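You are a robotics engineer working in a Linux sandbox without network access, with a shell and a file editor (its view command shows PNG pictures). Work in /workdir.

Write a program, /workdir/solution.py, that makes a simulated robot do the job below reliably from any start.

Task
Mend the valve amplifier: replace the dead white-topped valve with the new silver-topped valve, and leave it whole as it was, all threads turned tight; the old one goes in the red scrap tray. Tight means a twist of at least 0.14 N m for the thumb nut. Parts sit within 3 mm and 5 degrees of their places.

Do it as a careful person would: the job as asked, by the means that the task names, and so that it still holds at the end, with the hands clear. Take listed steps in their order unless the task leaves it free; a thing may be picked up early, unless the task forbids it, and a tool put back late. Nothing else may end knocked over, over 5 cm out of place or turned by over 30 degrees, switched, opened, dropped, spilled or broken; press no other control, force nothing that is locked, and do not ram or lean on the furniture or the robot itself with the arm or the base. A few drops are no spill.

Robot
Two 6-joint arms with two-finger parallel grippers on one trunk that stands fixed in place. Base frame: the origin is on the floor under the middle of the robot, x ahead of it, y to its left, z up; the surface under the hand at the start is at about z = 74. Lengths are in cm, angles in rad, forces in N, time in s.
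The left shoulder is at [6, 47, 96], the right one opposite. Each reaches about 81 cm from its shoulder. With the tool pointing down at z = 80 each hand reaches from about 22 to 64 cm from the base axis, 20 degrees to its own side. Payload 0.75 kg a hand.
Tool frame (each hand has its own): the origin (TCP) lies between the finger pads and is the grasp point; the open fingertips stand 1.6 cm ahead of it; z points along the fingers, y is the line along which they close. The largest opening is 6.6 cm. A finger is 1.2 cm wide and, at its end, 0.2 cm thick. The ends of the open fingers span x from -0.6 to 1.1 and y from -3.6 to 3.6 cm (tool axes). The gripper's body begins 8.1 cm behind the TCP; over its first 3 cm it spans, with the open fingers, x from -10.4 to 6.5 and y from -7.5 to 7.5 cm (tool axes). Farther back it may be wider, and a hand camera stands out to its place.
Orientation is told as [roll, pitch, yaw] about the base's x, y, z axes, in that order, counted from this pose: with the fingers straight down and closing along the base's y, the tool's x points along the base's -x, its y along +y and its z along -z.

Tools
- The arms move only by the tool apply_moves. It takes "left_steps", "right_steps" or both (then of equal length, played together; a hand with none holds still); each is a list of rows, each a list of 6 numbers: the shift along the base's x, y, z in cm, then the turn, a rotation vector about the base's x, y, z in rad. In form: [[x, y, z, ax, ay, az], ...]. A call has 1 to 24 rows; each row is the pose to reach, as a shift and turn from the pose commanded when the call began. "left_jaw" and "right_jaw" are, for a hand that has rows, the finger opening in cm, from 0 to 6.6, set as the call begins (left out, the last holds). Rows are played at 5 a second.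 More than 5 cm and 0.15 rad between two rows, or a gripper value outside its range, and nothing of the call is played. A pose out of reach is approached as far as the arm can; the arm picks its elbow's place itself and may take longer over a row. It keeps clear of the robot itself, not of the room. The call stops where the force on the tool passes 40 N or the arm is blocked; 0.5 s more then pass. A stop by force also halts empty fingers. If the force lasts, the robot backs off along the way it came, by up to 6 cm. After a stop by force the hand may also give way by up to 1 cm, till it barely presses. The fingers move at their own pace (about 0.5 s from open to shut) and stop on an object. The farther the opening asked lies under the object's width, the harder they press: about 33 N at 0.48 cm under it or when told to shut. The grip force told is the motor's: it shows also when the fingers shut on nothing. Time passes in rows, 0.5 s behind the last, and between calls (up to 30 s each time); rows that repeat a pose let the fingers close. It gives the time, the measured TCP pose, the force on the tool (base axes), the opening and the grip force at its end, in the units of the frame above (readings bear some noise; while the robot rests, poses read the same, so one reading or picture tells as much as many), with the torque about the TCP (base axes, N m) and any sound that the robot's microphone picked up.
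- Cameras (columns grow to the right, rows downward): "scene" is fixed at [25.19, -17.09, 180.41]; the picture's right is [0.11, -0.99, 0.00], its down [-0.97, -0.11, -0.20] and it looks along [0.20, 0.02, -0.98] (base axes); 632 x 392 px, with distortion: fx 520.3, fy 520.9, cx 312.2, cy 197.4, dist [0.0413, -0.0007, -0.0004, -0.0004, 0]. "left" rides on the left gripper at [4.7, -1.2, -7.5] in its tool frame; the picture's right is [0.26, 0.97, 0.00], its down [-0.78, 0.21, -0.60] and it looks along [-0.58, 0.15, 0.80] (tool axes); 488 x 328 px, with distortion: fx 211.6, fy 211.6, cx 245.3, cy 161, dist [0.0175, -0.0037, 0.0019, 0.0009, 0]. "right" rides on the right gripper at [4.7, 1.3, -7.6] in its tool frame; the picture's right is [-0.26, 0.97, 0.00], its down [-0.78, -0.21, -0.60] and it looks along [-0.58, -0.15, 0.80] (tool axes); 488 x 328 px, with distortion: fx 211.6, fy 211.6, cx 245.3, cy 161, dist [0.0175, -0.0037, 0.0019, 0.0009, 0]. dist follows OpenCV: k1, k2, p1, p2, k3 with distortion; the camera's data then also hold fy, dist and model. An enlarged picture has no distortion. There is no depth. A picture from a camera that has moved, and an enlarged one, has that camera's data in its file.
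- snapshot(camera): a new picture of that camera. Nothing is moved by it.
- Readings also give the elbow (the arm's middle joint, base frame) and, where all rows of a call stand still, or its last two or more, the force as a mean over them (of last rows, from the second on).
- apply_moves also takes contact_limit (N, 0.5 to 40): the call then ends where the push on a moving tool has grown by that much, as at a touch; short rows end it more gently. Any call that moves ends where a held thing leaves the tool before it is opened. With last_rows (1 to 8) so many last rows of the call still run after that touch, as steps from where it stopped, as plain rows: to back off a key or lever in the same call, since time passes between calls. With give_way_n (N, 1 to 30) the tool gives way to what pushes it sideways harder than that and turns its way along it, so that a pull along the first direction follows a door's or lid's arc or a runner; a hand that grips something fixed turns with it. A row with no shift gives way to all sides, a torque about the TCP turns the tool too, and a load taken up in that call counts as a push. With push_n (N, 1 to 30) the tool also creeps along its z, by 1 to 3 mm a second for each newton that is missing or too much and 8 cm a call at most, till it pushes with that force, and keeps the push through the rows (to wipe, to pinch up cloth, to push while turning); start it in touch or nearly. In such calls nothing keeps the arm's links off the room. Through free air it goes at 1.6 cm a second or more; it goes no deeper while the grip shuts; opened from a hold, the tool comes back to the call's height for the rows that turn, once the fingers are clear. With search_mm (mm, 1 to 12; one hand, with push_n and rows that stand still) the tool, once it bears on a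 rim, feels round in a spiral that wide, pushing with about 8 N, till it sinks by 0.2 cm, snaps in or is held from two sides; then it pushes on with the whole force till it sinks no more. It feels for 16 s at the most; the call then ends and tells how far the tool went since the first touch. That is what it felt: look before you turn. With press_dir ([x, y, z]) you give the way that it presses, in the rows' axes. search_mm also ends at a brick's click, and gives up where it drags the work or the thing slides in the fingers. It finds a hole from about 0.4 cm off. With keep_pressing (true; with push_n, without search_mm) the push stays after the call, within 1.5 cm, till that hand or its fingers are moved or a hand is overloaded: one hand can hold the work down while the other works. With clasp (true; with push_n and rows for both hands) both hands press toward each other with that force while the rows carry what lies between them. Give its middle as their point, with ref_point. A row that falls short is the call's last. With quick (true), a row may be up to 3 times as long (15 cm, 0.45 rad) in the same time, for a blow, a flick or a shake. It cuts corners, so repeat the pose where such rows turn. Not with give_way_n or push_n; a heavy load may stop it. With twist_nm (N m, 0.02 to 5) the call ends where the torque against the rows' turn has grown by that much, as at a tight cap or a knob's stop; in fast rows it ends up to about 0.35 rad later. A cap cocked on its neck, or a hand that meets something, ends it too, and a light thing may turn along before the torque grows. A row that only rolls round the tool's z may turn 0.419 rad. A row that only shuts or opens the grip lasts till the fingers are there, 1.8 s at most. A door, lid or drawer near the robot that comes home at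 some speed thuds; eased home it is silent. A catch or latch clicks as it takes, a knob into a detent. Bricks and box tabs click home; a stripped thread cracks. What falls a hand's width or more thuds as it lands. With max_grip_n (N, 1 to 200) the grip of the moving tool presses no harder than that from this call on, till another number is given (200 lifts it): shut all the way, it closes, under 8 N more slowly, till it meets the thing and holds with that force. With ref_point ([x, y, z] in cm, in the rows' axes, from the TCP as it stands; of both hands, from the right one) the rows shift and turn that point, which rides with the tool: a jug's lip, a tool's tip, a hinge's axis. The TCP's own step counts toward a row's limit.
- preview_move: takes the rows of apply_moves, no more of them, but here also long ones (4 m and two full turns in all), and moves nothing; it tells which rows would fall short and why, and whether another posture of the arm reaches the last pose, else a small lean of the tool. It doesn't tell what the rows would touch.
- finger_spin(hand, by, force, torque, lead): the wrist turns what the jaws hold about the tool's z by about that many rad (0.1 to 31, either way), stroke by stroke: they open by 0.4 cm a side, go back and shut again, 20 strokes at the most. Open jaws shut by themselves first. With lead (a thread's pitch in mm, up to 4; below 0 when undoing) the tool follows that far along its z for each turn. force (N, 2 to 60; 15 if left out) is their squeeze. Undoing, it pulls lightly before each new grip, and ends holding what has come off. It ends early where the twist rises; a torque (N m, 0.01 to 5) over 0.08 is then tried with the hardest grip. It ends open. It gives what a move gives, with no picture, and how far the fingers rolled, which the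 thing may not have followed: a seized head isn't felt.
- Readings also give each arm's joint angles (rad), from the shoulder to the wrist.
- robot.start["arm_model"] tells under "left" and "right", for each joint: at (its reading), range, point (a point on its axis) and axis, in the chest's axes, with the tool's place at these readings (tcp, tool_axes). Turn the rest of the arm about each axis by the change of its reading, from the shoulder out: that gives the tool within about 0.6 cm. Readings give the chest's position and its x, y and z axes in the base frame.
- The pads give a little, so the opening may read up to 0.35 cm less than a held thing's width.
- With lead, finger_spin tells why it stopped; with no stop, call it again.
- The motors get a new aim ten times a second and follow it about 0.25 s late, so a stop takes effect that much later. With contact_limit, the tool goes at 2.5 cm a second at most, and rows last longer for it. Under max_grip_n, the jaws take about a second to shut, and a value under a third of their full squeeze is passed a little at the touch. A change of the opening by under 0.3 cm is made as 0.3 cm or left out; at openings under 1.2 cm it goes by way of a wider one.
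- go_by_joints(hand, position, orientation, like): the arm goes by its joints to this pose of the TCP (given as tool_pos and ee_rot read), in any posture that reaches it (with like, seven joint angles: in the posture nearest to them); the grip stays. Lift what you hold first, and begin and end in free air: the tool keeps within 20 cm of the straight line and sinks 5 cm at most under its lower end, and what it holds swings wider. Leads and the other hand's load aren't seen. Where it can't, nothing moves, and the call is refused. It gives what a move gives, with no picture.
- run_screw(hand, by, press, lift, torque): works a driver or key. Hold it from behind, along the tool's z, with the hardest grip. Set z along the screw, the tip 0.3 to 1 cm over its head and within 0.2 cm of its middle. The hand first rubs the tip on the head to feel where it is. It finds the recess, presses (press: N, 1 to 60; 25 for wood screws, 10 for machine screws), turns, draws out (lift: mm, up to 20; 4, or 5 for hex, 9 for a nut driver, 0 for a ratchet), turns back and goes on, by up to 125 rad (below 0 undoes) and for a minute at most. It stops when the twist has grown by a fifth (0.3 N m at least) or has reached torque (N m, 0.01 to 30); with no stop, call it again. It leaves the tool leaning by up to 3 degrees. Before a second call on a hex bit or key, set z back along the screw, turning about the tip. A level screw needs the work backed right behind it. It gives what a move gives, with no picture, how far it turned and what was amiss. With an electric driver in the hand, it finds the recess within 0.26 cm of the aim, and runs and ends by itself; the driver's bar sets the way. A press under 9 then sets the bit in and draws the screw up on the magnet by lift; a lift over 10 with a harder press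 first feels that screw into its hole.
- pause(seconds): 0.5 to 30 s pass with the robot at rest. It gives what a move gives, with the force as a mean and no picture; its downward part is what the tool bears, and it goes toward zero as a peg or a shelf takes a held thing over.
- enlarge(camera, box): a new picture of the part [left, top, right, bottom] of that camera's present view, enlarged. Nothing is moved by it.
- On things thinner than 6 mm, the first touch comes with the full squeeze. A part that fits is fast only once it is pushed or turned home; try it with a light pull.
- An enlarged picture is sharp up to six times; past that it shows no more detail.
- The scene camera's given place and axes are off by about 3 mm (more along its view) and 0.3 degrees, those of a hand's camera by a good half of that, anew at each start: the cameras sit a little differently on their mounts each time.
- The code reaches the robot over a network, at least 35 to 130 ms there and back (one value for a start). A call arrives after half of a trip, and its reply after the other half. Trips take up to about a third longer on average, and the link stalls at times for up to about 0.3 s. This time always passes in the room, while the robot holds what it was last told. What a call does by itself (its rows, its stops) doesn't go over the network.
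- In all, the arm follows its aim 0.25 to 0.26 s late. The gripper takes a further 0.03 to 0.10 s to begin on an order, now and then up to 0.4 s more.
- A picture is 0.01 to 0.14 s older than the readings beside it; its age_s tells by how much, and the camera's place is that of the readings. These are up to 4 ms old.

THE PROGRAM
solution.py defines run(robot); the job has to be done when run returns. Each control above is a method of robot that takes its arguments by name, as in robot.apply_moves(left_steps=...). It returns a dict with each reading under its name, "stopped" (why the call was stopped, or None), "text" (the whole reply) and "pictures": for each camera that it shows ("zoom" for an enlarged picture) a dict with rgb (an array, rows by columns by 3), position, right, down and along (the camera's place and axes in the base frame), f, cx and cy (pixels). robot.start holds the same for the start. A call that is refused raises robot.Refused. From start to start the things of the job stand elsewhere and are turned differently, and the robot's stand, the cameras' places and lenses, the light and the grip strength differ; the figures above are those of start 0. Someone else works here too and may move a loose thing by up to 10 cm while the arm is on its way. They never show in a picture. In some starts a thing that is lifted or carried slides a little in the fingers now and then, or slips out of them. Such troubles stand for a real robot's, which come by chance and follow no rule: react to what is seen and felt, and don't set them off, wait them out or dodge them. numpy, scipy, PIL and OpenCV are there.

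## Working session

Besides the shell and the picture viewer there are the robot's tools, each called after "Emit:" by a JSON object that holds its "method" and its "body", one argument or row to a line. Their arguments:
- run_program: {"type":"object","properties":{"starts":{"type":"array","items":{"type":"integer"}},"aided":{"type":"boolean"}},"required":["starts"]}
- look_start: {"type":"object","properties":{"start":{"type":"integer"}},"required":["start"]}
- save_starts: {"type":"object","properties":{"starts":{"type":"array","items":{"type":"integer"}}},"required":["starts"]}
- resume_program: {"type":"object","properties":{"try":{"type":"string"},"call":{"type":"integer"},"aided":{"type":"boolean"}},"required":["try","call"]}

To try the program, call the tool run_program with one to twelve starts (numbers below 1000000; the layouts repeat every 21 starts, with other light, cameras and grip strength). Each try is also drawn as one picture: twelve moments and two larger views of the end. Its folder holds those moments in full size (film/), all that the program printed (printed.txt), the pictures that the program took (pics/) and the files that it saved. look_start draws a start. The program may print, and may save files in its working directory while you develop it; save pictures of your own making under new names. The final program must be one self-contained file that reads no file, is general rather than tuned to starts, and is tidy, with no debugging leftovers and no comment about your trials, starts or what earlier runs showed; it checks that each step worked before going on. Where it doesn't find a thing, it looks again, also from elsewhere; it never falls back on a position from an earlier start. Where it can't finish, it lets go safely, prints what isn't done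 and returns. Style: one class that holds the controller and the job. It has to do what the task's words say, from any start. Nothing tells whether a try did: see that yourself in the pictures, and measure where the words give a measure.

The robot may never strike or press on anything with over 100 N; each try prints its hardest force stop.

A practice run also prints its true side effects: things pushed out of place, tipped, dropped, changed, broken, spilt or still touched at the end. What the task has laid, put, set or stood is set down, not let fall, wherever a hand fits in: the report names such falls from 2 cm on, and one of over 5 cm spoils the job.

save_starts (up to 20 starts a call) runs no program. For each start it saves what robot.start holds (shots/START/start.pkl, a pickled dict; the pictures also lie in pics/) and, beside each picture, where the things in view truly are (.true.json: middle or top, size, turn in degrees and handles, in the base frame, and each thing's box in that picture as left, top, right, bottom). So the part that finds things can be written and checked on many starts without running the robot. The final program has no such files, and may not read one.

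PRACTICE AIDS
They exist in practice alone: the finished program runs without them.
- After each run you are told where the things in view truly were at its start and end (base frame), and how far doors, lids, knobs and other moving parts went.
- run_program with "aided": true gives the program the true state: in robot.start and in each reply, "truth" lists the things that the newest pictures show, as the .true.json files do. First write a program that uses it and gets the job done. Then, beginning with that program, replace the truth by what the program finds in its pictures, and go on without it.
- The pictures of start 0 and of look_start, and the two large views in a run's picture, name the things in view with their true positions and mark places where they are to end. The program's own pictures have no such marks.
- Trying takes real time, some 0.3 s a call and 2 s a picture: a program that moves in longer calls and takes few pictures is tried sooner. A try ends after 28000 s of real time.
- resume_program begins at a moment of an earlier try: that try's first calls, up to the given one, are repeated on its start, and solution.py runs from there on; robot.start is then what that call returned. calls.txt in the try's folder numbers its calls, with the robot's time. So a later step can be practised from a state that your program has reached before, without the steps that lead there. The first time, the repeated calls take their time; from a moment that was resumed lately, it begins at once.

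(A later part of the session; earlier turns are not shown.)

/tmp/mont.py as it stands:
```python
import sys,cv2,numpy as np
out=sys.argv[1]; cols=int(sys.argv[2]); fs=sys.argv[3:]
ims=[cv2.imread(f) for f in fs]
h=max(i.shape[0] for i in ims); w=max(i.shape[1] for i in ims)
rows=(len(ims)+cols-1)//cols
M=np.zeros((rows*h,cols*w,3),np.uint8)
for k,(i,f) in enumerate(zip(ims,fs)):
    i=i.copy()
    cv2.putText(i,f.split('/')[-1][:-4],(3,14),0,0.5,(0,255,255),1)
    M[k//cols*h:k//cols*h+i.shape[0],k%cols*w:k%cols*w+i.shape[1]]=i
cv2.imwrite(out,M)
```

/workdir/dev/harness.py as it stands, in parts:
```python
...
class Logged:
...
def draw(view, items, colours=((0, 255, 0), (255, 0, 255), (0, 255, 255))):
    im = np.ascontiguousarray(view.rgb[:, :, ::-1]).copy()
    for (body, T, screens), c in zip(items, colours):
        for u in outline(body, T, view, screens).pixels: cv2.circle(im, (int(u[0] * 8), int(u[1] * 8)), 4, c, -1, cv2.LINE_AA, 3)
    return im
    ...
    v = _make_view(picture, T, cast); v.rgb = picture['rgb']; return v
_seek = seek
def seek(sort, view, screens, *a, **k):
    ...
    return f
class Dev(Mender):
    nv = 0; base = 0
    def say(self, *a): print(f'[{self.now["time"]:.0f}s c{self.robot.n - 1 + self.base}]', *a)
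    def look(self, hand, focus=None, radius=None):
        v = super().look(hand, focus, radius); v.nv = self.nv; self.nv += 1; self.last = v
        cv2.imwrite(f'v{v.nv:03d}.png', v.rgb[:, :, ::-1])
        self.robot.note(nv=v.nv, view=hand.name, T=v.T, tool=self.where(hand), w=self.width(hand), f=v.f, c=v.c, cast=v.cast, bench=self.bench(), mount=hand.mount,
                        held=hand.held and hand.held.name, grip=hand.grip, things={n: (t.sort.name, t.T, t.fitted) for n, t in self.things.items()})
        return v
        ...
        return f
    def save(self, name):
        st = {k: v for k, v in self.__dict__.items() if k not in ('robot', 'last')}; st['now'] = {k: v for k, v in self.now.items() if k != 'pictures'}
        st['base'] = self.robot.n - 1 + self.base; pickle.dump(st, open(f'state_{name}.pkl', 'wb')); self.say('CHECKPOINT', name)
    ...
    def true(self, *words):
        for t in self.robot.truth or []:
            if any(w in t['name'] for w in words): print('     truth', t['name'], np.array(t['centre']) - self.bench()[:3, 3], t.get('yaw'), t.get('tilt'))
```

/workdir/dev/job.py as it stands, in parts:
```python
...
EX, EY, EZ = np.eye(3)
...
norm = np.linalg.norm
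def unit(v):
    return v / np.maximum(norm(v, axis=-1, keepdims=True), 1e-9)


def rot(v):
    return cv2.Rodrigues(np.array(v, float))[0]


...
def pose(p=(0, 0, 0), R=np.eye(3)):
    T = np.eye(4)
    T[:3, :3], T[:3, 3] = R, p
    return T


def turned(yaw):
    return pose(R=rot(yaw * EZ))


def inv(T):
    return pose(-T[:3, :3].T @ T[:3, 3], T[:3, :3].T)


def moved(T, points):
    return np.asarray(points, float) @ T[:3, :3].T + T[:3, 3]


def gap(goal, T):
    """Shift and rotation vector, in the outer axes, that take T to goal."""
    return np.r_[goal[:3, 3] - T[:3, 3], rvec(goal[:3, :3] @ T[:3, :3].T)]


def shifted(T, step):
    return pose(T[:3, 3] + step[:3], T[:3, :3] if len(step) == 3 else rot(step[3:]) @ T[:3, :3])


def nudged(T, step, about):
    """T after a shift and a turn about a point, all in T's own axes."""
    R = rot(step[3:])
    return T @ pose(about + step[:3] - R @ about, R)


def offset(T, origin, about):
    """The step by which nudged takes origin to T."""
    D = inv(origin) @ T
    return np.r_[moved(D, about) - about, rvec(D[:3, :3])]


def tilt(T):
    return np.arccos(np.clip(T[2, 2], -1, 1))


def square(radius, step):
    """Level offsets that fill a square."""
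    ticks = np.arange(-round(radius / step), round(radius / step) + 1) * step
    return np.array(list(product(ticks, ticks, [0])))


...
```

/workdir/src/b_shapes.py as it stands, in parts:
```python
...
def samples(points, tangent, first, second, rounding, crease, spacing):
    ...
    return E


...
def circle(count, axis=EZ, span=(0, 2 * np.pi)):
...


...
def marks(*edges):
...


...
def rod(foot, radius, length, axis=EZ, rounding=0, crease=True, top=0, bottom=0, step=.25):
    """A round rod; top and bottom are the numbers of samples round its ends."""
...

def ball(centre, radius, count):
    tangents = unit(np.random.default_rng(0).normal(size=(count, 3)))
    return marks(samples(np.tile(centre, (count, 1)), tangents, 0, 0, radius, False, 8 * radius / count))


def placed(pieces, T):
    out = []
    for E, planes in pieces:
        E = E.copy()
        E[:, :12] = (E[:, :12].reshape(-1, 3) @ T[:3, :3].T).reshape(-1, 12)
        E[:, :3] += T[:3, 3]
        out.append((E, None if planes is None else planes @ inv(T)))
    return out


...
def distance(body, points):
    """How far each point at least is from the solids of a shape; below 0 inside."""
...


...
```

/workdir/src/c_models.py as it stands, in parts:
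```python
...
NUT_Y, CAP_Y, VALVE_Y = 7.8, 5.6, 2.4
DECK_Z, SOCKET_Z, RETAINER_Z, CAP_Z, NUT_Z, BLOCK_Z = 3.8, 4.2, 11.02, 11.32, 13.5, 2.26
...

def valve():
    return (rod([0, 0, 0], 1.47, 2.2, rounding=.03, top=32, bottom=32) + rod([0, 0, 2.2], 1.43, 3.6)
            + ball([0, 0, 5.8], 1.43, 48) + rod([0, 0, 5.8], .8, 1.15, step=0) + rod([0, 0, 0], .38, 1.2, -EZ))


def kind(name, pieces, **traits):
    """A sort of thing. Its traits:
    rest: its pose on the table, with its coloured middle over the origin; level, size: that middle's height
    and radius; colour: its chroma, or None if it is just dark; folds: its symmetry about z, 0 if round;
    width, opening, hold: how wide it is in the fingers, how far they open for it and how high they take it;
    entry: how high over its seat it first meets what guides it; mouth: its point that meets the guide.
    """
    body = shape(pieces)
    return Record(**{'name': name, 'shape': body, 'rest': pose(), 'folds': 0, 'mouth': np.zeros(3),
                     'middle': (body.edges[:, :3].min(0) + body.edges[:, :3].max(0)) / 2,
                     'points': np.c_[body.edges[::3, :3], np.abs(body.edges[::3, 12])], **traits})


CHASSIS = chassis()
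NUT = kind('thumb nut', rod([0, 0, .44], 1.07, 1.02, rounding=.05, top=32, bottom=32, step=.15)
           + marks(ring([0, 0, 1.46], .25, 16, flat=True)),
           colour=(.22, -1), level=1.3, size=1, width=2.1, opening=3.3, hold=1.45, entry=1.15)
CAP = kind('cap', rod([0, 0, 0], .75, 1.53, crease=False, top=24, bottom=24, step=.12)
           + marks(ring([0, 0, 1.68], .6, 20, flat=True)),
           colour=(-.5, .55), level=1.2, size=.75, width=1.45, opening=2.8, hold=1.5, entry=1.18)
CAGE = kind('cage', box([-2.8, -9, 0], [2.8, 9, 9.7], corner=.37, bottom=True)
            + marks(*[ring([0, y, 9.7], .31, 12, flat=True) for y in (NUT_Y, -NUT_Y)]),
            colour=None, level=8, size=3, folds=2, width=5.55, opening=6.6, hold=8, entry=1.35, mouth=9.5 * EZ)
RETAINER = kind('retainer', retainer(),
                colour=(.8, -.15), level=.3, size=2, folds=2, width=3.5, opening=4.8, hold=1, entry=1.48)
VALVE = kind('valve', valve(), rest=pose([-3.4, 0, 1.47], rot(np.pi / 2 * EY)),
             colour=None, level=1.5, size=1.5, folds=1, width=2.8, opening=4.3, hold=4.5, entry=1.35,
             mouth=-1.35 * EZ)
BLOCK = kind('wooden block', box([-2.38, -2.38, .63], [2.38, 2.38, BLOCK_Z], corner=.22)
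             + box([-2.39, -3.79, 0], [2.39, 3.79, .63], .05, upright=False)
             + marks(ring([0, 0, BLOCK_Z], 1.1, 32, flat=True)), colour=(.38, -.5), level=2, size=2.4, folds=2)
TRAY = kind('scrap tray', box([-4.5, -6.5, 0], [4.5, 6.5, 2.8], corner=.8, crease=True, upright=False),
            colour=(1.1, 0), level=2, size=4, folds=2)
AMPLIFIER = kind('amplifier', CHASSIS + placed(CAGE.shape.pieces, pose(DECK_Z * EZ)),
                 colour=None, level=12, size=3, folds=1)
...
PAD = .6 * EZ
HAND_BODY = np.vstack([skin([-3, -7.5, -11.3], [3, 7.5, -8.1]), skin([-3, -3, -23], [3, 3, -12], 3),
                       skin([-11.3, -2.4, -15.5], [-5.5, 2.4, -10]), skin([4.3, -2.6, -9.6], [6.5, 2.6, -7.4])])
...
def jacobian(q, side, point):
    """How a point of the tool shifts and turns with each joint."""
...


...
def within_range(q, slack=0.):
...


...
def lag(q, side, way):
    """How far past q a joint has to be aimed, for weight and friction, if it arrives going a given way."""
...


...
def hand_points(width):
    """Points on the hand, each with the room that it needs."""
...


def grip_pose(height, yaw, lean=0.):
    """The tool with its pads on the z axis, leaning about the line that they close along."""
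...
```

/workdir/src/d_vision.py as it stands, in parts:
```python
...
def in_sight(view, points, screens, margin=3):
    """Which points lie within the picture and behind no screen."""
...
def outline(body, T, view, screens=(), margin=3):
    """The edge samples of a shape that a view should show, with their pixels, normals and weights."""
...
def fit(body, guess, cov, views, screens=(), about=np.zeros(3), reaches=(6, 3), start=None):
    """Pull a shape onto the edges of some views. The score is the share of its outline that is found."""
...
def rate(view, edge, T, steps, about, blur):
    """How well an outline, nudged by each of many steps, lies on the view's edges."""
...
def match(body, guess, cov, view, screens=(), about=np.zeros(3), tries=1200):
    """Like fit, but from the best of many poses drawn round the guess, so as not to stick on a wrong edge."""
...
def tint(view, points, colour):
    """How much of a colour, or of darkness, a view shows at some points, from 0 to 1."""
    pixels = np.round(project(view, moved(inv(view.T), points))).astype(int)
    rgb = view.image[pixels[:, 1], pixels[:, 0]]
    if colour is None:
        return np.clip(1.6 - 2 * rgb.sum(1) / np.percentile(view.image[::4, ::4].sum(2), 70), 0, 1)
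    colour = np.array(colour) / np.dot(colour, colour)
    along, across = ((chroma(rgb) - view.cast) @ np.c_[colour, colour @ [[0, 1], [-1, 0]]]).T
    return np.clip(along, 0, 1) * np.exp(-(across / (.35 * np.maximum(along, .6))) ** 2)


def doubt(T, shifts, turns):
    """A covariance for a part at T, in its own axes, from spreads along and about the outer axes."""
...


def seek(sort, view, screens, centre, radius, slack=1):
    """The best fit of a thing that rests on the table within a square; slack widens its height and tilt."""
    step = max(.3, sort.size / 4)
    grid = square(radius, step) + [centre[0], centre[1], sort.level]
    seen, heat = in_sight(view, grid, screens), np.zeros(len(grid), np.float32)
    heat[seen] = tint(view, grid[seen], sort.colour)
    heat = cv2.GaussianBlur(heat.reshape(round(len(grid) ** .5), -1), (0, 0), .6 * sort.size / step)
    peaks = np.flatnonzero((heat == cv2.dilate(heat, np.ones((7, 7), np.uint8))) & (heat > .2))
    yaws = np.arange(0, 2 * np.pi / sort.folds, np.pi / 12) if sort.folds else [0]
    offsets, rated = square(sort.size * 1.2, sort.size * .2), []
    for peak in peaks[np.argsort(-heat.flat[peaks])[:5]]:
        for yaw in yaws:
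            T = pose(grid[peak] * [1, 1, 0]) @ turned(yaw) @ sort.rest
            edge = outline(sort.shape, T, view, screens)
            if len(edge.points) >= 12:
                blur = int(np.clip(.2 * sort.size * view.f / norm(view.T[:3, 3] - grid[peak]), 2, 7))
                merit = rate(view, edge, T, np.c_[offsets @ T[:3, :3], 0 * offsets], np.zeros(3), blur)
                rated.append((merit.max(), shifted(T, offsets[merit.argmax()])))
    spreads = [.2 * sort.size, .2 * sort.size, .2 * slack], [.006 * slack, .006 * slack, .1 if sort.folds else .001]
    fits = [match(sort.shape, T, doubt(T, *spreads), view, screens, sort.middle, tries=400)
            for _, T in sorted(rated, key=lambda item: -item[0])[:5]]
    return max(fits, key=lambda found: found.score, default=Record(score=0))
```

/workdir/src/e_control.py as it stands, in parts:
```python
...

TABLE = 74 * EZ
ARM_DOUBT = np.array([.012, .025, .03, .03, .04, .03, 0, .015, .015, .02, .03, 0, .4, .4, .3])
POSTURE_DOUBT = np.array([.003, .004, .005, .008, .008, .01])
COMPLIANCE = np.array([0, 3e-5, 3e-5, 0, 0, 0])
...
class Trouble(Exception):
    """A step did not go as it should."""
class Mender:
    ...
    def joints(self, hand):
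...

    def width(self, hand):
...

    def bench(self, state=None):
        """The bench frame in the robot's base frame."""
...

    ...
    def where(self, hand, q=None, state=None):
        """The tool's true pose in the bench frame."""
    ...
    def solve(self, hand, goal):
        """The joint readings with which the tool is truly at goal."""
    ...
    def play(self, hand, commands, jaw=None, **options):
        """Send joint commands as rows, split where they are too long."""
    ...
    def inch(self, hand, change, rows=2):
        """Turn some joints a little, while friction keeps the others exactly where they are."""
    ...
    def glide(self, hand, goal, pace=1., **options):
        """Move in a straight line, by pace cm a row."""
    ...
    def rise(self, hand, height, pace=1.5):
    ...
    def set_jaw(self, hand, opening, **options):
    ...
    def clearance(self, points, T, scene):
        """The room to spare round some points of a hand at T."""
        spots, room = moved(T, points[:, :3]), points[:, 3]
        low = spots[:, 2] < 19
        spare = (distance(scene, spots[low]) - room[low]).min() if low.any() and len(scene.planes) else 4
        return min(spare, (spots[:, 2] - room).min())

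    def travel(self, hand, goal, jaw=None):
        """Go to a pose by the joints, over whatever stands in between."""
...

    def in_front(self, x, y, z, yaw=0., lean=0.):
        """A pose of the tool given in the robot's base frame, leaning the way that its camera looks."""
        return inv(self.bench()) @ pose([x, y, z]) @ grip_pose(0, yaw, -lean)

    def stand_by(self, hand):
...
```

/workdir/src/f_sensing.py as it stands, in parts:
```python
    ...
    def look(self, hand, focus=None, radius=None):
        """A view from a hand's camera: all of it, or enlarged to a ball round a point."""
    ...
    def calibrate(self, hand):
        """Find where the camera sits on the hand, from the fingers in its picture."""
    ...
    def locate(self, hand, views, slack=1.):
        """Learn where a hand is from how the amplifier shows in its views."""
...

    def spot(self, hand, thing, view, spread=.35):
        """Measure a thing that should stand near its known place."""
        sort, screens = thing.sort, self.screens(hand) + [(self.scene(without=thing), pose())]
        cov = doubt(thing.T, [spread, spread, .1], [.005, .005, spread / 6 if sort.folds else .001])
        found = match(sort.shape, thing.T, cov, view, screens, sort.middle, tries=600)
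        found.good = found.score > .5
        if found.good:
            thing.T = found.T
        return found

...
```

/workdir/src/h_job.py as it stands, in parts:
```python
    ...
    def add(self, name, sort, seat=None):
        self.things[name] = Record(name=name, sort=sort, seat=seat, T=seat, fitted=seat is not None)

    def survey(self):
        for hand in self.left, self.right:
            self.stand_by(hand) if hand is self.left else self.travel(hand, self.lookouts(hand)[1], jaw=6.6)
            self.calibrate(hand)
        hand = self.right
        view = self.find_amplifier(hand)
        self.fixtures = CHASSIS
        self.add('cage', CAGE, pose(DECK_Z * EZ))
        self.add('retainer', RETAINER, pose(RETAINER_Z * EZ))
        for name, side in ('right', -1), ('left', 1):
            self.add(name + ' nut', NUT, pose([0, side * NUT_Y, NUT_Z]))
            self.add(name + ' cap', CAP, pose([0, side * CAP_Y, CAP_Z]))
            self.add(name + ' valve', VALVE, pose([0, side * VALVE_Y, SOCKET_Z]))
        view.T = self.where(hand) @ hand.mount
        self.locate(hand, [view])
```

View /tmp/m.png

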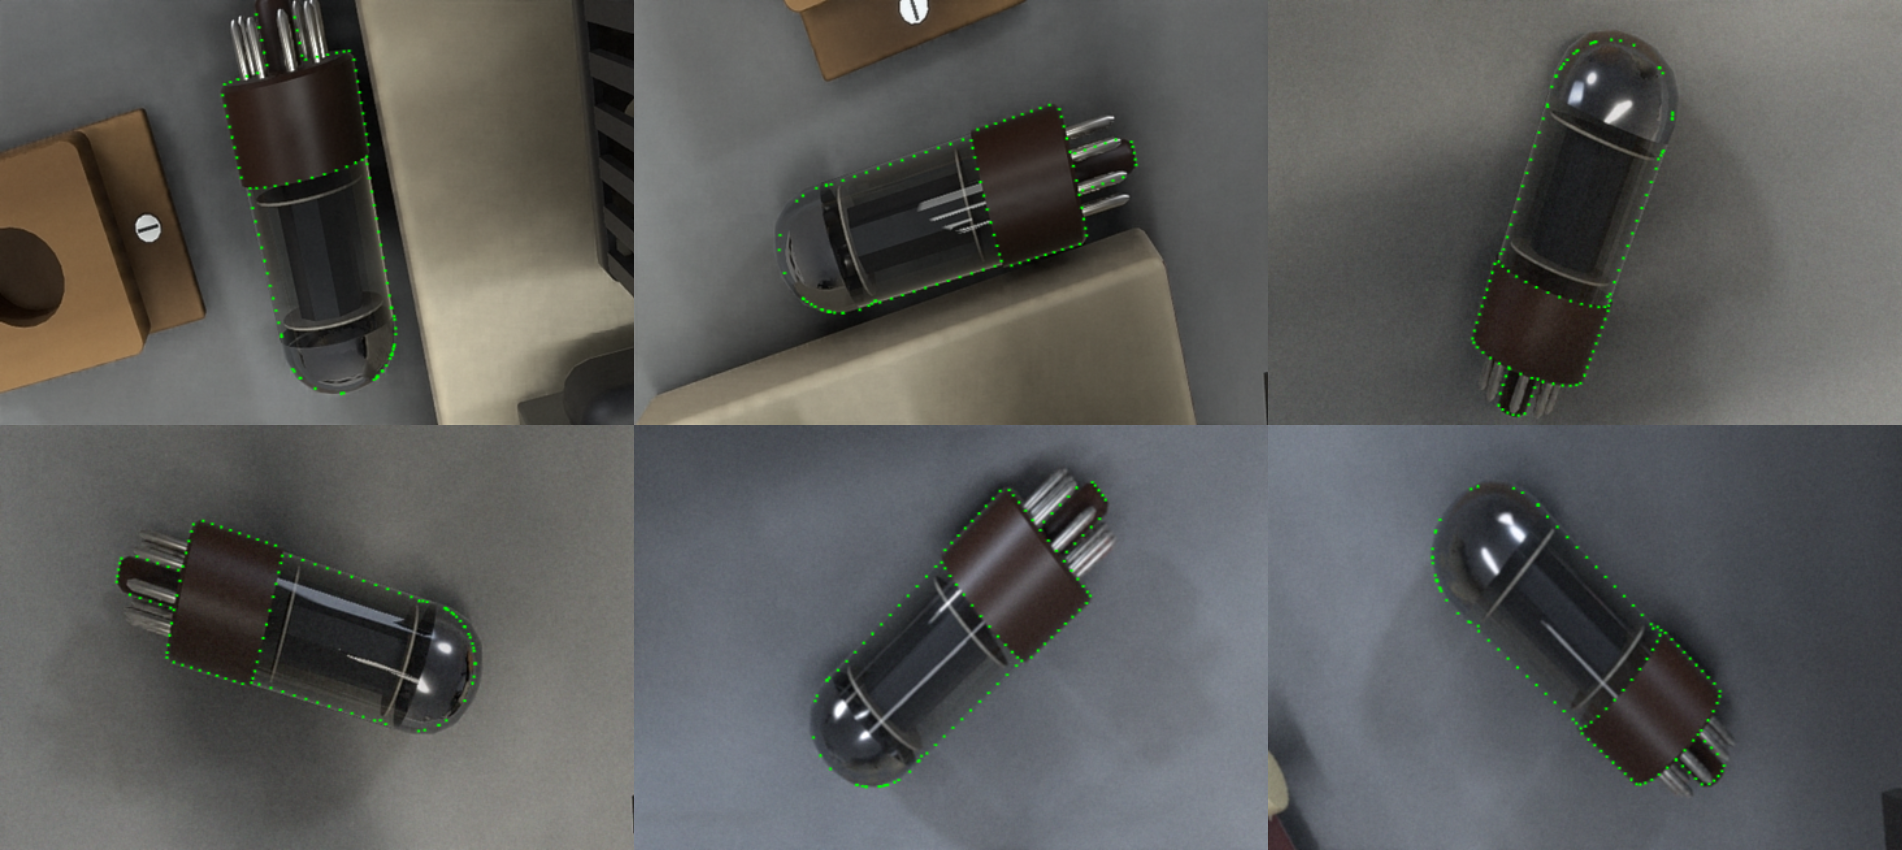

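```bash
cd /workdir; python3 - <<'E'
import re
def sub(path,a,b,cnt=1):
    s=open(path).read(); assert a in s,(path,a); open(path,'w').write(s.replace(a,b,cnt))
def cut(path,a,b,new):
    s=open(path).read(); i=s.index(a); j=s.index(b,i) if b else len(s); open(path,'w').write(s[:i]+new+s[j:])
cut('src/b_shapes.py','def ball(','def placed(','''def ball(centre, radius, count):
    height, angle = np.linspace(-.95, .95, count)[:, None], np.arange(count) * 2.39996
    tangents = np.c_[np.sqrt(1 - height ** 2) * np.c_[np.cos(angle), np.sin(angle)], height]
    return marks(samples(np.tile(centre, (count, 1)), tangents, 0, 0, radius, False, 8 * radius / count))


''')
cut('src/c_models.py','def valve():','def kind(','''def valve():
    return (rod([0, 0, 0], 1.49, 2, rounding=.03, top=32, bottom=32, step=.2) + rod([0, 0, 2], 1.39, 3.7, step=.3)
            + ball([0, 0, 5.7], 1.41, 48) + rod([0, 0, 5.7], .8, 1.1, step=0)
            + rod([0, 0, 0], .39, 1.4, -EZ, .15, False, top=12))


''')
cut('src/c_models.py',"VALVE = kind(","BLOCK = kind(",'''VALVE = kind('valve', valve(), rest=pose([-1, 0, 1.49], rot(np.pi / 2 * EY)), colour=(.25, -.04), level=1.7, size=1.3,
             folds=1, width=2.8, opening=4.3, hold=4.5, entry=1.4, mouth=-1.4 * EZ)
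''')
sub('src/c_models.py','''    return Record(**{'name': name, 'shape': body, 'rest': pose(), 'folds': 0, 'mouth': np.zeros(3),
                     'middle': (body.edges[:, :3].min(0) + body.edges[:, :3].max(0)) / 2,
                     'points': np.c_[body.edges[::3, :3], np.abs(body.edges[::3, 12])], **traits})''',
'''    points = np.c_[body.edges[::3, :3], np.abs(body.edges[::3, 12])]
    middle = (points[:, :3].min(0) + points[:, :3].max(0)) / 2
    return Record(**{'name': name, 'shape': body, 'points': points, 'middle': middle, 'rest': pose(), 'folds': 0,
                     'span': (norm(points[:, :3] - middle, axis=1) + points[:, 3]).max(), 'mouth': np.zeros(3),
                     'guided': traits.get('entry'), **traits})''')
sub('src/c_models.py',"entry=1.35, mouth=9.5 * EZ)","entry=1.35, guided=10.85,\n            mouth=9.5 * EZ)")
sub('src/d_vision.py',"    return np.clip(along, 0, 1) * np.exp(-(across / (.35 * np.maximum(along, .6))) ** 2)",
"    return np.clip(along, 0, 1) * np.exp(-(across / (.35 * np.maximum(along, .6))) ** 2 - np.maximum(along - 2, 0) ** 2)")
cut('src/d_vision.py','def seek(',None,'''def patches(sort, view, screens, centre, radius):
    """Where, within a square on the table, a view shows a thing's colour; the clearest first."""
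    step = max(.3, sort.size / 4)
    grid = square(radius, step) + [centre[0], centre[1], sort.level]
    seen, heat = in_sight(view, grid, screens), np.zeros(len(grid), np.float32)
    heat[seen] = tint(view, grid[seen], sort.colour)
    heat = cv2.GaussianBlur(heat.reshape(round(len(grid) ** .5), -1), (0, 0), .6 * sort.size / step)
    peaks = np.flatnonzero((heat == cv2.dilate(heat, np.ones((9, 9), np.uint8))) & (heat > .2))
    return grid[peaks[np.argsort(-heat.flat[peaks])]]


def recognise(sort, view, screens, patch, slack=1):
    """The best fit of a thing that rests on the table at a patch; slack widens its height and tilt."""
    offsets, rated = square(sort.size * 1.2, sort.size * .15), []
    blur = int(np.clip(.2 * sort.size * view.f / norm(view.T[:3, 3] - patch), 2, 7))
    for yaw in np.arange(0, 2 * np.pi / sort.folds, np.pi / 18) if sort.folds else [0]:
        T = pose(patch * [1, 1, 0]) @ turned(yaw) @ sort.rest
        edge = outline(sort.shape, T, view, screens)
        if len(edge.points) >= 12:
            merit = rate(view, edge, T, np.c_[offsets @ T[:3, :3], 0 * offsets], np.zeros(3), blur)
            rated.append((merit.max(), shifted(T, offsets[merit.argmax()])))
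    spreads = [.2 * sort.size, .2 * sort.size, .2 * slack], [.006 * slack, .006 * slack, .08 if sort.folds else .001]
    fits = [match(sort.shape, T, doubt(T, *spreads), view, screens, sort.middle, tries=400)
            for _, T in sorted(rated, key=lambda item: -item[0])[:3]]
    return max(fits, key=lambda found: found.score, default=Record(score=0, support=0))


''')
cut('src/f_sensing.py','    def spot(',None,'''    def inspect(self, hand, views):
        """Measure how the held part sits in the fingers."""
        sort, T, fingers = hand.held.sort, self.where(hand), self.screens(hand, held=False)
        pad = moved(inv(hand.taken), PAD)
        cov = doubt(hand.taken, [.12, .025, .06], [.005, .015, .005])
        found = match(sort.shape, T @ hand.taken, cov, views[-1], fingers, pad, tries=300)
        if len(views) > 1:
            found = fit(sort.shape, T @ hand.taken, 4 * cov, views, fingers, pad, (3, 3), found.T)
        found.good = found.score > .35
        if found.good:
            hand.grip = inv(T) @ found.T
        return found

    def sight(self, hand, focus=None, radius=3., slack=1.):
        """Look, all round and closely at a point, and learn where the hand and what it holds are."""
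        views = [self.look(hand)] + ([] if focus is None else [self.look(hand, focus, radius)])
        self.locate(hand, views, slack)
        if hand.held:
            self.inspect(hand, views)
        return views

    def spot(self, hand, thing, view, spread=.35):
        """Measure a thing that should stand near its known place."""
        sort, screens = thing.sort, self.screens(hand) + [(self.scene(without=thing), pose())]
        cov = doubt(thing.T, [spread, spread, .1], [.005, .005, spread / 6 if sort.folds else .001])
        found = match(sort.shape, thing.T, cov, view, screens, sort.middle, tries=600)
        found.good = found.score > .38
        if found.good:
            thing.T = found.T
        return found

    def seek(self, hand, thing, view, centre, radius):
        """Look closely at each patch of a thing's colour that a view shows within a square."""
        sort, screens = thing.sort, self.screens(hand) + [(self.scene(without=thing), pose())]
        for patch in patches(sort, view, screens, centre, radius)[:3]:
            found = recognise(sort, self.look(hand, patch, 1.7 * sort.span + 1), screens, patch)
            if found.score > .42 and found.support > 30:
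                thing.T = found.T
                return True
        return False

    def lookouts(self, hand):
        """Poses from which a hand's camera sees the table in front of the robot."""
        return [self.in_front(x, -y * hand.side, 108, 0, lean)
                for x, y, lean in ((33, 14, .12), (33, 14, -.15), (35, 36, -.15), (35, 36, .15))]

    def find_amplifier(self, hand):
        for lookout in self.lookouts(hand):
            self.travel(hand, lookout, jaw=6.6)
            view, screens = self.look(hand), self.screens(hand)
            for patch in patches(AMPLIFIER, view, screens, view.T[:2, 3] + [20, 0], 36)[:3]:
                found = recognise(AMPLIFIER, view, screens, patch, slack=7)
                if found.score > .55 and found.support > 50:
                    T = self.bench() @ found.T
                    self.state[42:] = T[0, 3], T[1, 3], 0, np.arctan2(T[1, 0], T[0, 0])
                    self.cov[42:, 42:] = np.diag([3, 3, .5, .1]) ** 2
                    return
        raise Trouble('the amplifier was not found')

    def search(self, hand, things):
        """Look for things on the table from one lookout after another."""
        for lookout in self.lookouts(hand):
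            self.travel(hand, lookout, jaw=6.6)
            view, = self.sight(hand)
            for thing in things:
                if thing.T is None:
                    self.seek(hand, thing, view, moved(inv(self.bench()), [42, -20 * hand.side, 74]), 30)
            if all(thing.T is not None for thing in things):
                return
        raise Trouble('not found: ' + ', '.join(thing.name for thing in things if thing.T is None))

''')
sub('src/e_control.py',"        return min(spare, (spots[:, 2] - room).min())","        return min(spare, (spots[:, 2] - room).min() + .3)")
sub('src/e_control.py',"    def in_front(self,",'''    def effort(self, hand, T, opening, scene, lift=0., lean=.02):
        """How awkward it is to work at T and to go straight up from there; infinite if it cannot be done."""
        path = [self.solve(hand, shifted(T, height * EZ)) for height in (0, lift, lift + 4)]
        if not within_range(path) or np.abs(path[2] - path[0]).max() > 1:
            return np.inf
        poses, points = [self.where(hand, q) for q in path], hand_points(opening)
        leaning = max(norm(gap(P, T)[3:]) for P in poses[:2])
        room = -1 if leaning > lean else min(self.clearance(points, P, scene) for P in poses)
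        beyond = max(0, moved(self.bench() @ T, HAND_BODY)[:, 0].max() - FAR_X)
        return np.inf if room < 0 else 20 * leaning + max(0, .8 - room) + .3 * beyond + .1 * abs(path[0][5])

    def plan(self, thing, grips, goals, hands=None, lean=.02):
        """The easiest hand, grip and goal for a thing, of grips and goals given with their own costs."""
        sort, scene, best = thing.sort, self.scene(without=thing), Record(cost=np.inf)
        for hand in hands or self.hands:
            takes = [(cost + self.effort(hand, thing.T @ grip, sort.opening, scene, thing.fitted * sort.guided, lean)
                      + 3 * (hand is self.left), grip) for cost, grip in grips]
            for so_far, grip in sorted(takes, key=lambda take: take[0]):
                for cost, goal in goals:
                    if so_far + cost < best.cost - .3:
                        lift = sort.guided * (goal[2, 3] > 2)
                        cost += so_far + self.effort(hand, goal @ grip, sort.opening, scene, lift, lean)
                        if cost < best.cost:
                            best = Record(cost=cost, hand=hand, grip=grip, goal=goal)
        return best

    def parking(self, thing, spot):
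        """Free places on the table for a thing, each with a cost for lying off a spot."""
        sort, scene, places = thing.sort, self.scene(without=thing), []
        for step in sorted(square(8, 4), key=norm):
            for yaw in np.arange(0, 2 * np.pi, np.pi / 4) if sort.folds < 2 else [0]:
                T = pose([*spot, 0] + step) @ turned(yaw) @ sort.rest
                outline_points = moved(T, sort.points[:, :3])
                if (distance(scene, outline_points).min() > 3
                        and moved(self.bench(), outline_points)[:, 0].min() > NEAR_X):
                    places.append((.3 * norm(step), T))
        return places

    def in_front(self,''')
sub('src/e_control.py',"TABLE = 74 * EZ\n","TABLE, NEAR_X, FAR_X = 74 * EZ, 24, 63\n")
E
cat > src/g_handling.py <<'E'
    # ------------------------------------------------------------------------------------------ handling

    def correction(self, hand, goal, point, turning):
        """Joint changes that bring a point of the tool to where it is at goal: by shoulder and wrist if these do."""
        T = self.where(hand)
        axes = np.kron(np.eye(2), self.bench()[:3, :3].T)
        J = axes @ jacobian(self.joints(hand), hand.side, point)
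        miss = np.r_[moved(goal, point) - moved(T, point), gap(goal, T)[3:] * [1, 1, turning]]
        weights, change = np.diag([1, 1, 1, 0, 0, 20 * turning]), np.zeros(6)
        change[[1, 3, 4, 5]] = np.linalg.lstsq(weights @ J[:, [1, 3, 4, 5]], weights @ miss, rcond=.002)[0]
        wanted = self.where(hand, self.solve(hand, goal))
        if np.abs(change[3:5]).max() > .03 or norm(gap(wanted, shifted(T, J @ change))[3:5]) > .035:
            miss[3:5] = gap(wanted, T)[3:5]
            return np.linalg.solve(J, miss), False
        return change, True

    def trim(self, hand, goal, point=PAD, turning=False, above=0.):
        """Bring a point of the tool to its place at goal, or to where the shoulder alone will lower it there."""
        for _ in range(4):
            change, fine = self.correction(hand, goal, point, turning)
            if not fine:
                change = self.correction(hand, shifted(goal, above * EZ), point, turning)[0]
            elif above or abs(change[1]) < .002:
                change[1] = 0
            if np.abs(change).max() < .0015:
                break
            self.inch(hand, change, rows=1)

    def lower(self, hand, depth, point):
        """Lower a point of the tool by the shoulder alone."""
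        change = np.eye(6)[1] * -depth / jacobian(self.joints(hand), hand.side, point)[2, 1]
        self.inch(hand, change, rows=int(abs(depth) / .3) + 1)

    def press(self, hand, goal, force):
        """Aim at a pose and as far beyond it, downward, as gives a force there."""
        q = self.solve(hand, goal)
        torques = -force * jacobian(q, hand.side, PAD)[2]
        hand.way = np.where(COMPLIANCE > 0, np.sign(torques), hand.way)
        command = q + lag(q, hand.side, hand.way) + COMPLIANCE * torques
        self.play(hand, np.linspace(hand.command, command, 5)[1:])

    def headroom(self, thing, T):
        """How far above a grip the fingertips are well clear of the thing."""
        top = (moved(thing.T, thing.sort.points[:, :3])[:, 2] + thing.sort.points[:, 3]).max()
        return top - moved(T, 1.68 * EZ)[2] + 1.8

    def approach(self, hand, thing, grip):
        """Put the open fingers round a thing, after a look at it from just above."""
        sort, height = thing.sort, self.headroom(thing, thing.T @ grip)
        self.travel(hand, shifted(thing.T @ grip, height * EZ), jaw=sort.opening)
        views = self.sight(hand, moved(thing.T, sort.middle), sort.span + 1.5)
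        if not self.spot(hand, thing, views[1], .1 if thing.fitted else .4).good and not thing.fitted:
            raise Trouble(f'the {thing.name} is not where it was')
        self.glide(hand, shifted(thing.T @ grip, (height - 1) * EZ))
        self.glide(hand, thing.T @ grip, .8)
        self.trim(hand, thing.T @ grip)

    def grasp(self, hand, thing, grip):
        """Shut the fingers on a thing; they centre it and square it to their faces."""
        self.set_jaw(hand, 0)
        if abs(self.width(hand) - thing.sort.width) > .35:
            raise Trouble(f'the fingers missed the {thing.name}')
        astray = offset(inv(self.where(hand)) @ thing.T @ grip, pose(), PAD)
        hand.taken = hand.grip = nudged(pose(), astray * [1, 0, 1, 0, 1, 0], PAD) @ inv(grip)
        hand.held, thing.T = thing, None

    def take(self, hand, thing, grip):
        self.approach(hand, thing, grip)
        self.grasp(hand, thing, grip)
        if thing.fitted:
            self.rise(hand, thing.sort.entry + .5, .4)
            thing.fitted = False
            self.rise(hand, thing.sort.guided - thing.sort.entry + 1.5)
        else:
            self.rise(hand, 2.5, 1)

    def release(self, hand, T):
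        """Let go of the held thing, which now stands at T, and draw back to where the camera sees it."""
        thing = hand.held
        self.set_jaw(hand, thing.sort.opening)
        hand.held, thing.T = None, T
        self.rise(hand, self.headroom(thing, self.where(hand)))
        views = self.sight(hand, moved(T, thing.sort.middle), thing.sort.span + 1.5)
        return self.spot(hand, thing, views[1], .1 if thing.fitted else .3).good

    def set_down(self, hand, goal):
        self.travel(hand, shifted(goal @ inv(hand.grip), 2.5 * EZ))
        self.sight(hand)
        self.glide(hand, shifted(goal @ inv(hand.grip), .6 * EZ))
        self.glide(hand, shifted(goal @ inv(hand.grip), -.2 * EZ), .3)
        return self.release(hand, goal)

    def height_over(self, hand, seat):
        """How high the held part is over its seat. The arm bends when it presses, so this is not kept."""
        kept, mouth = (self.state, self.cov.copy()), hand.held.sort.mouth
        self.sight(hand, slack=2.5)
        height = moved(self.where(hand) @ hand.grip, mouth)[2] - moved(seat, mouth)[2]
        self.state, self.cov = kept
        return height

    def engage(self, hand, seat, probe=.6):
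        """Start the held part onto the pins or into the hole of its seat, trying round about if it sticks."""
        sort = hand.held.sort
        entry = shifted(seat, sort.entry * EZ)
        focus = moved(entry, sort.mouth)
        self.travel(hand, shifted(seat, (sort.guided + 2.2) * EZ) @ inv(hand.grip))
        self.sight(hand, focus, sort.span + 2)
        self.glide(hand, shifted(seat, (sort.guided + 1.2) * EZ) @ inv(hand.grip))
        self.glide(hand, shifted(entry, .55 * EZ) @ inv(hand.grip))
        for aside in np.vstack([np.zeros((2, 3)), .15 * circle(6)[[0, 3, 1, 4, 2, 5]], .3 * circle(10)]):
            self.sight(hand, focus, sort.span + 2)
            goal, point = shifted(entry, aside) @ inv(hand.grip), moved(hand.grip, sort.mouth)
            self.trim(hand, goal, point, sort.folds > 0, above=.55)
            depth = moved(self.where(hand), point)[2] - focus[2] + probe
            self.lower(hand, depth, point)
            if self.height_over(hand, seat) < sort.entry - probe / 2:
                return
            self.lower(hand, -.55 - probe, point)
        raise Trouble(f'the {hand.held.name} does not go onto its seat')

    def push_home(self, hand, seat, forces):
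        """Press the engaged part down, harder each time, till it is seated."""
        for force in forces:
            self.press(hand, seat @ inv(hand.grip), force)
            if self.height_over(hand, seat) < .12:
                return self.press(hand, seat @ inv(hand.grip), 0)
        raise Trouble(f'the {hand.held.name} does not go home')

E
python3 - <<'E'
s=open('/workdir/src/h_job.py').read()
i=s.index('    def survey')
s=s[:i]+'''    def survey(self):
        """Calibrate the cameras and find the amplifier, the block, the new valve and the tray."""
        right, left = self.hands
        for hand in left, right:
            self.stand_by(hand)
            self.calibrate(hand)
        self.find_amplifier(right)
        self.fixtures = CHASSIS
        self.add('cage', CAGE, pose(DECK_Z * EZ))
        self.add('retainer', RETAINER, pose(RETAINER_Z * EZ))
        for name, side in ('right', -1), ('left', 1):
            self.add(name + ' nut', NUT, pose([0, side * NUT_Y, NUT_Z]))
            self.add(name + ' cap', CAP, pose([0, side * CAP_Y, CAP_Z]))
            self.add(name + ' valve', VALVE, pose([0, side * VALVE_Y, SOCKET_Z]))
        self.search(right, [self.add('block', BLOCK), self.add('new valve', VALVE)])
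        self.stand_by(right)
        self.search(left, [self.add('tray', TRAY)])
        self.stand_by(left)

    def stand_valve(self):
        """Pick the new valve up slantwise and stand it in the block, where it can be taken from above."""
        valve, block = self.things['new valve'], self.things['block']
        grips = [(3 * (slant - .95), grip_pose(3.3, 0, -slant)) for slant in (.95, 1.1, 1.25)]
        goals = [(0, block.T @ pose(BLOCK_Z * EZ) @ turned(yaw)) for yaw in np.arange(0, 2 * np.pi, np.pi / 12)]
        plan = self.plan(valve, grips, goals, [self.right])
        hand = plan.hand
        self.take(hand, valve, plan.grip)
        seat = plan.goal
        self.travel(hand, shifted(seat, 4 * EZ) @ inv(hand.grip))
        return plan

'''
s=s.replace('''fitted=seat is not None)
''','''fitted=seat is not None)
        return self.things[name]
''')
open('/workdir/src/h_job.py','w').write(s)
s=open('/workdir/dev/harness.py').read()
i=s.index('_seek = seek'); j=s.index('class Dev')
s=s[:i]+'''_print = print; LOG = []
def log(*a):
    with open('log.txt', 'a') as f: _print(*a, file=f)
_recognise = recognise
def recognise(sort, view, screens, *a, **k):
    t = time.time(); f = _recognise(sort, view, screens, *a, **k)
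    if hasattr(view, 'nv') and not hasattr(view, 'T0'):
        log(f'  v{view.nv} recognise {sort.name} {f.score:.2f}', *((f.T[:3, 3], f.T[:3, 2], f'n{f.support:.0f}') if f.score else ()), f'{time.time()-t:.1f}s')
        if f.score: cv2.imwrite(f's{view.nv:03d}.jpg', draw(view, [(sort.shape, f.T, screens)]))
    return f
'''+s[j:]
s=s.replace("print(","log(").replace("_log(*a, file","_print(*a, file")
s=s.replace("    def save(self, name):",'''    def inspect(self, hand, views, *a, **k):
        f = super().inspect(hand, views, *a, **k); d = offset(inv(self.where(hand)) @ f.T @ inv(hand.taken), pose(), PAD)
        log(f'  v{views[-1].nv} inspect {hand.held.name} {f.score:.2f} n{f.support:.0f}', d[:3], np.degrees(d[3:]).round(1), '' if f.good else 'BAD')
        cv2.imwrite(f'i{views[-1].nv:03d}.jpg', draw(views[-1], [(hand.held.sort.shape, f.T, self.screens(hand, False)), (self.scene(), pose(), self.screens(hand))]))
        return f
    def force(self, hand): return np.array(self.now[hand.name + '_contact_force'])
    def plan(self, thing, *a, **k):
        t = time.time(); p = super().plan(thing, *a, **k)
        self.say('plan', thing.name, f'{p.cost:.2f} {time.time()-t:.1f}s', *((p.hand.name, self.solve(p.hand, thing.T @ p.grip), '->', p.goal[:3, 3], self.solve(p.hand, p.goal @ p.grip)) if p.cost < np.inf else ()))
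        return p
    def trim(self, hand, goal, point=PAD, *a, **k):
        e = lambda: moved(self.where(hand), point) - moved(goal, point); a0 = e(); n = self.robot.n; super().trim(hand, goal, point, *a, **k)
        log('  trim', a0, '->', e(), np.degrees(gap(self.where(hand), goal)[3:]).round(1), self.robot.n - n, 'calls')
    def grasp(self, hand, thing, *a, **k):
        try: return super().grasp(hand, thing, *a, **k)
        finally: self.say('grasp', thing.name, self.width(hand), self.force(hand))
    def height_over(self, hand, seat):
        m = hand.held.sort.mouth; j = moved(self.where(hand) @ hand.grip, m) - moved(seat, m); h = super().height_over(hand, seat)
        self.say(f'height {hand.held.name} seen {h:.2f} joints', j, 'force', self.force(hand)); return h
    def release(self, hand, T):
        self.say('release', hand.held.name, 'off', gap(self.where(hand) @ hand.grip, T)[:3], 'force', self.force(hand)); return super().release(hand, T)
    def save(self, name):''')
open('/workdir/dev/harness.py','w').write(s)
E
cat > /tmp/exp.py <<'E'
def run(robot):
    s = Dev(Logged(robot)); s.survey(); h = s.right; s.say('bench', s.bench()[:3, 3], s.state[45]); s.save('a')
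    p = s.stand_valve(); s.save('b'); seat = p.goal
    vs = s.sight(h, moved(seat, 3 * EZ), 3); s.true('silver')
    s.spot(h, s.things['block'], vs[0])
    for back in 3, 6:
        T = shifted(seat, 2.2 * EZ) @ inv(h.grip); T = shifted(T, -back * unit(T[:3, 2] * [1, 1, 0]))
        s.travel(h, T) if 0 else s.glide(h, T); vs = s.sight(h, moved(s.where(h) @ h.grip, -.5 * EZ), 1.5); s.spot(h, s.things['block'], vs[0])
E
dev/build.sh /tmp/exp.py
```

```text
(no output)
```

Emit:
{"method": "run_program", "body": {
  "starts": [13,16],
  "aided": true
}}

```text
start 13: the program crashed; ended at 30 s after 25 calls; force stops 0; side effects: none; picture: runs/017_start13/film.png
truly, at the start (base frame, cm): valve cage middle [45.7, -15.0, 82.6], turned -90.0 degrees; silver-topped valve middle [45.7, -12.6, 81.1], turned -90.0 degrees; silver-topped valve middle [53.4, -35.6, 75.5], turned -55.0 degrees; thumb nut middle [45.7, -7.2, 88.2], turned -90.0 degrees; thumb nut middle [45.7, -22.8, 88.2], turned -90.0 degrees; dead white-topped valve middle [45.7, -17.4, 81.1], turned -90.0 degrees; amp scrap top [46.0, 8.2, 74.4], turned -90.0 degrees; red scrap tray middle [46.0, 8.2, 75.4], turned -90.0 degrees; amplifier chassis middle [48.0, -15.0, 81.3], turned -90.0 degrees
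truly, at the end (base frame, cm): valve cage middle [45.7, -15.0, 82.6], turned -90.0 degrees; silver-topped valve middle [45.7, -12.6, 81.1], turned -90.0 degrees; silver-topped valve middle [56.8, -41.1, 75.5], turned 28.0 degrees; thumb nut middle [45.7, -7.2, 88.2], turned -90.0 degrees; thumb nut middle [45.7, -22.8, 88.2], turned -90.0 degrees; dead white-topped valve middle [45.7, -17.4, 81.1], turned -90.0 degrees; amp scrap top [46.0, 8.2, 74.4], turned -90.0 degrees; amplifier chassis middle [48.0, -15.0, 81.3], turned -90.0 degrees; pickup cover middle [51.5, 41.5, 74.9], turned -90.0 degrees; cream coil middle [47.5, 54.0, 74.6], turned -86.0 degrees; amplifier leaflet middle [75.9, -2.2, 87.3], turned -76.0 degrees; black coil middle [54.0, 54.0, 74.6], turned -93.0 degrees
Traceback (most recent call last):
  File "solution.py", line 1213, in run
    p = s.stand_valve(); s.save('b'); seat = p.goal
  File "solution.py", line 1109, in stand_valve
    self.take(hand, valve, plan.grip)
    ~~~~~~~~~^^^^^^^^^^^^^^^^^^^^^^^^
  File "solution.py", line 1016, in take
    self.approach(hand, thing, grip)
    ~~~~~~~~~~~~~^^^^^^^^^^^^^^^^^^^
  File "solution.py", line 1001, in approach
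    raise Trouble(f'the {thing.name} is not where it was')
<run_path>.Trouble: the new valve is not where it was

start 16: the program ran to its end; ended at 45 s after 37 calls; force stops 0; side effects: amp valve1 is still touched; picture: runs/017_start16/film.png
truly, at the start (base frame, cm): valve cage middle [45.7, -5.0, 82.6], turned -90.0 degrees; silver-topped valve middle [45.7, -2.6, 81.1], turned -90.0 degrees; silver-topped valve middle [37.1, -33.7, 75.5], turned -41.0 degrees; thumb nut middle [45.7, 2.8, 88.2], turned -90.0 degrees; thumb nut middle [45.7, -12.8, 88.2], turned -90.0 degrees; dead white-topped valve middle [45.7, -7.4, 81.1], turned -90.0 degrees; amp scrap top [46.0, 18.2, 74.4], turned -90.0 degrees; amplifier chassis middle [48.0, -5.0, 81.3], turned -90.0 degrees; red scrap tray middle [46.0, 18.2, 75.4], turned -90.0 degrees
truly, at the end (base frame, cm): valve cage middle [45.7, -5.0, 82.6], turned -90.0 degrees; silver-topped valve middle [39.6, -26.5, 81.2], turned 178.0 degrees; thumb nut middle [45.7, 2.8, 88.2], turned -90.0 degrees; thumb nut middle [45.7, -12.8, 88.2], turned -90.0 degrees; amp scrap top [46.0, 18.2, 74.4], turned -90.0 degrees; amplifier chassis middle [48.0, -5.0, 81.3], turned -90.0 degrees; amplifier leaflet middle [73.5, -18.2, 87.3], turned -100.0 degrees; pickup cover middle [51.5, 51.5, 74.9], turned -90.0 degrees; red scrap tray middle [46.0, 18.2, 75.4], turned -90.0 degrees; cream coil middle [47.5, 64.0, 74.6], turned -86.0 degrees
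```

```bash
cd /workdir; cat runs/017_start13/log.txt; echo; cat runs/017_start16/log.txt
```

```text
  mount left 0.95 [-0.04  0.36  0.42]
  mount right 0.83 [ 0.16 -0.15  0.  ]
  v2 recognise amplifier 0.80 [ 45.15 -13.9   -0.28] [ 0.01 -0.03  1.  ] n107 0.8s
  v3 locate r 0.83 n115 far 1.0 [-0.21  0.94  0.21] [-1.6 -0.2  0.2] 
  v4 recognise wooden block 0.75 [ -0.13 -21.97  -0.07] [ 0. -0.  1.] n102 0.5s
  v5 recognise valve 0.26 [-2.06 23.43  1.45] [-0.03  1.   -0.  ] n107 0.6s
  v6 recognise valve 0.29 [ 4.72 18.93  1.46] [-1.   -0.02  0.  ] n106 0.6s
  v7 recognise valve 0.28 [-3.09 18.96  1.42] [ 1.   -0.03 -0.  ] n104 0.6s
  v8 locate r 0.78 n111 far 0.4 [ 0.09  0.08 -0.02] [-0.2  0.1 -0. ] 
  v9 recognise valve 0.60 [  6.31 -18.51   1.4 ] [ 0.57 -0.82 -0.  ] n67 0.4s
  v10 locate l 0.83 n88 far 0.6 [-0.25 -0.27  0.26] [ 0.3 -0.2  0.6] 
  v11 recognise scrap tray 0.84 [ 0.2  23.24 -0.02] [0.01 0.   1.  ] n137 0.5s
[26s c22] bench [ 45.34 -15.31  73.78] -0.016107431934303636
[26s c22] CHECKPOINT a
[26s c22] plan new valve 1.21 0.0s right [0.   0.98 1.14 0.53 1.4  0.8 ] -> [ -0.13 -21.98   2.19] [-0.08  0.47  2.4   2.12  0.77 -2.85]
  v12 locate r 0.00 n0 far 0.0 [0. 0. 0.] [0. 0. 0.] BAD
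  v13 spot new valve 0.15 n105 [  7.02 -18.9    1.44] by [ 0.71 -0.39  0.04] [-0.  -0.  -1.1] BAD

  mount left 0.91 [ 0.25 -0.1  -0.13]
  mount right 0.95 [ 0.07 -0.06 -0.01]
  v2 recognise amplifier 0.56 [46.63 -8.02  0.06] [-0.02  0.04  1.  ] n98 0.8s
  v3 locate r 0.87 n108 far 1.3 [ 0.77 -3.02  0.05] [-0.1  1.4 -0.8] 
  v4 recognise wooden block 0.74 [ -0.11 -21.98  -0.03] [-0. -0.  1.] n101 0.5s
  v5 recognise valve 0.66 [-10.59 -27.03   1.33] [ 0.76 -0.65  0.01] n106 0.7s
  v6 locate l 0.86 n128 far 1.7 [0.23 0.31 0.18] [ 2.5 -1.5  0.3] 
  v7 recognise scrap tray 0.78 [ 0.1  23.15 -0.1 ] [ 0.01 -0.    1.  ] n142 0.5s
[24s c17] bench [45.6  -4.84 73.83] -0.013649522842995714
[24s c17] CHECKPOINT a
[24s c17] plan new valve 0.45 0.0s right [0.13 0.64 1.87 0.49 1.1  0.5 ] -> [ -0.11 -21.98   2.23] [ 0.74  0.5   2.28 -2.16  0.71  2.76]
  v8 locate r 0.00 n0 far 0.0 [0. 0. 0.] [0. 0. 0.] BAD
  v9 spot new valve 0.56 n104 [-10.64 -27.02   1.28] by [-0.05  0.01 -0.04] [0. 0. 0.] 
  trim [-0.11 -0.06 -0.15] -> [-0.01  0.04  0.07] [0.3 0.2 0. ] 4 calls
[34s c27] grasp new valve 2.7 [ 7.5  0.2 -1.2]
[40s c29] CHECKPOINT b
  v10 locate r 0.67 n57 far 2.2 [-0.58 -0.63  0.39] [ 0.5  0.7 -0.8] 
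  v11 inspect new valve 0.75 n149 [ 0.11 -0.01 -0.16] [ 0.1 -1.2 -0.2] 
     truth silver-topped valve [0.04 2.09 7.59] -90.0 0
     truth silver-topped valve [ -0.36 -22.41   9.59] 178.0 1
  v10 spot block 0.60 n29 [ -0.48 -22.38  -0.04] by [-0.37 -0.4  -0.01] [ 0.1  0.1 -1.4] 
  v12 locate r 0.57 n41 far 2.4 [ 0.51  0.03 -0.32] [-0.   0.2  0.8] 
  v13 inspect new valve 0.67 n127 [ 0.1  -0.   -0.16] [ 0.1 -0.8 -0.1] 
  v12 spot block 0.62 n72 [ -0.37 -22.25  -0.04] by [0.11 0.13 0.  ] [0.2 0.2 2.8] 
  v14 locate r 0.72 n57 far 1.8 [-0.    0.49 -0.03] [-0.2 -0.2 -1. ] 
  v15 inspect new valve 0.68 n127 [ 0.1  -0.01 -0.16] [ 0.1 -0.3 -0.1] 
  v14 spot block 0.69 n41 [ -0.41 -21.98  -0.12] by [-0.05  0.28 -0.08] [ 0.1 -0.  -1.3] 
```

```bash
cd /workdir/runs; python3 /tmp/mont.py /tmp/m.png 4 017_start16/d008.jpg 017_start16/p009.jpg 017_start16/d010.jpg 017_start16/i011.jpg 017_start16/d012.jpg 017_start16/v013.png 017_start16/d014.jpg 017_start16/v015.png 017_start16/p010.jpg 017_start16/p012.jpg 017_start16/p014.jpg 017_start13/d012.jpg
```

```text
(no output)
```

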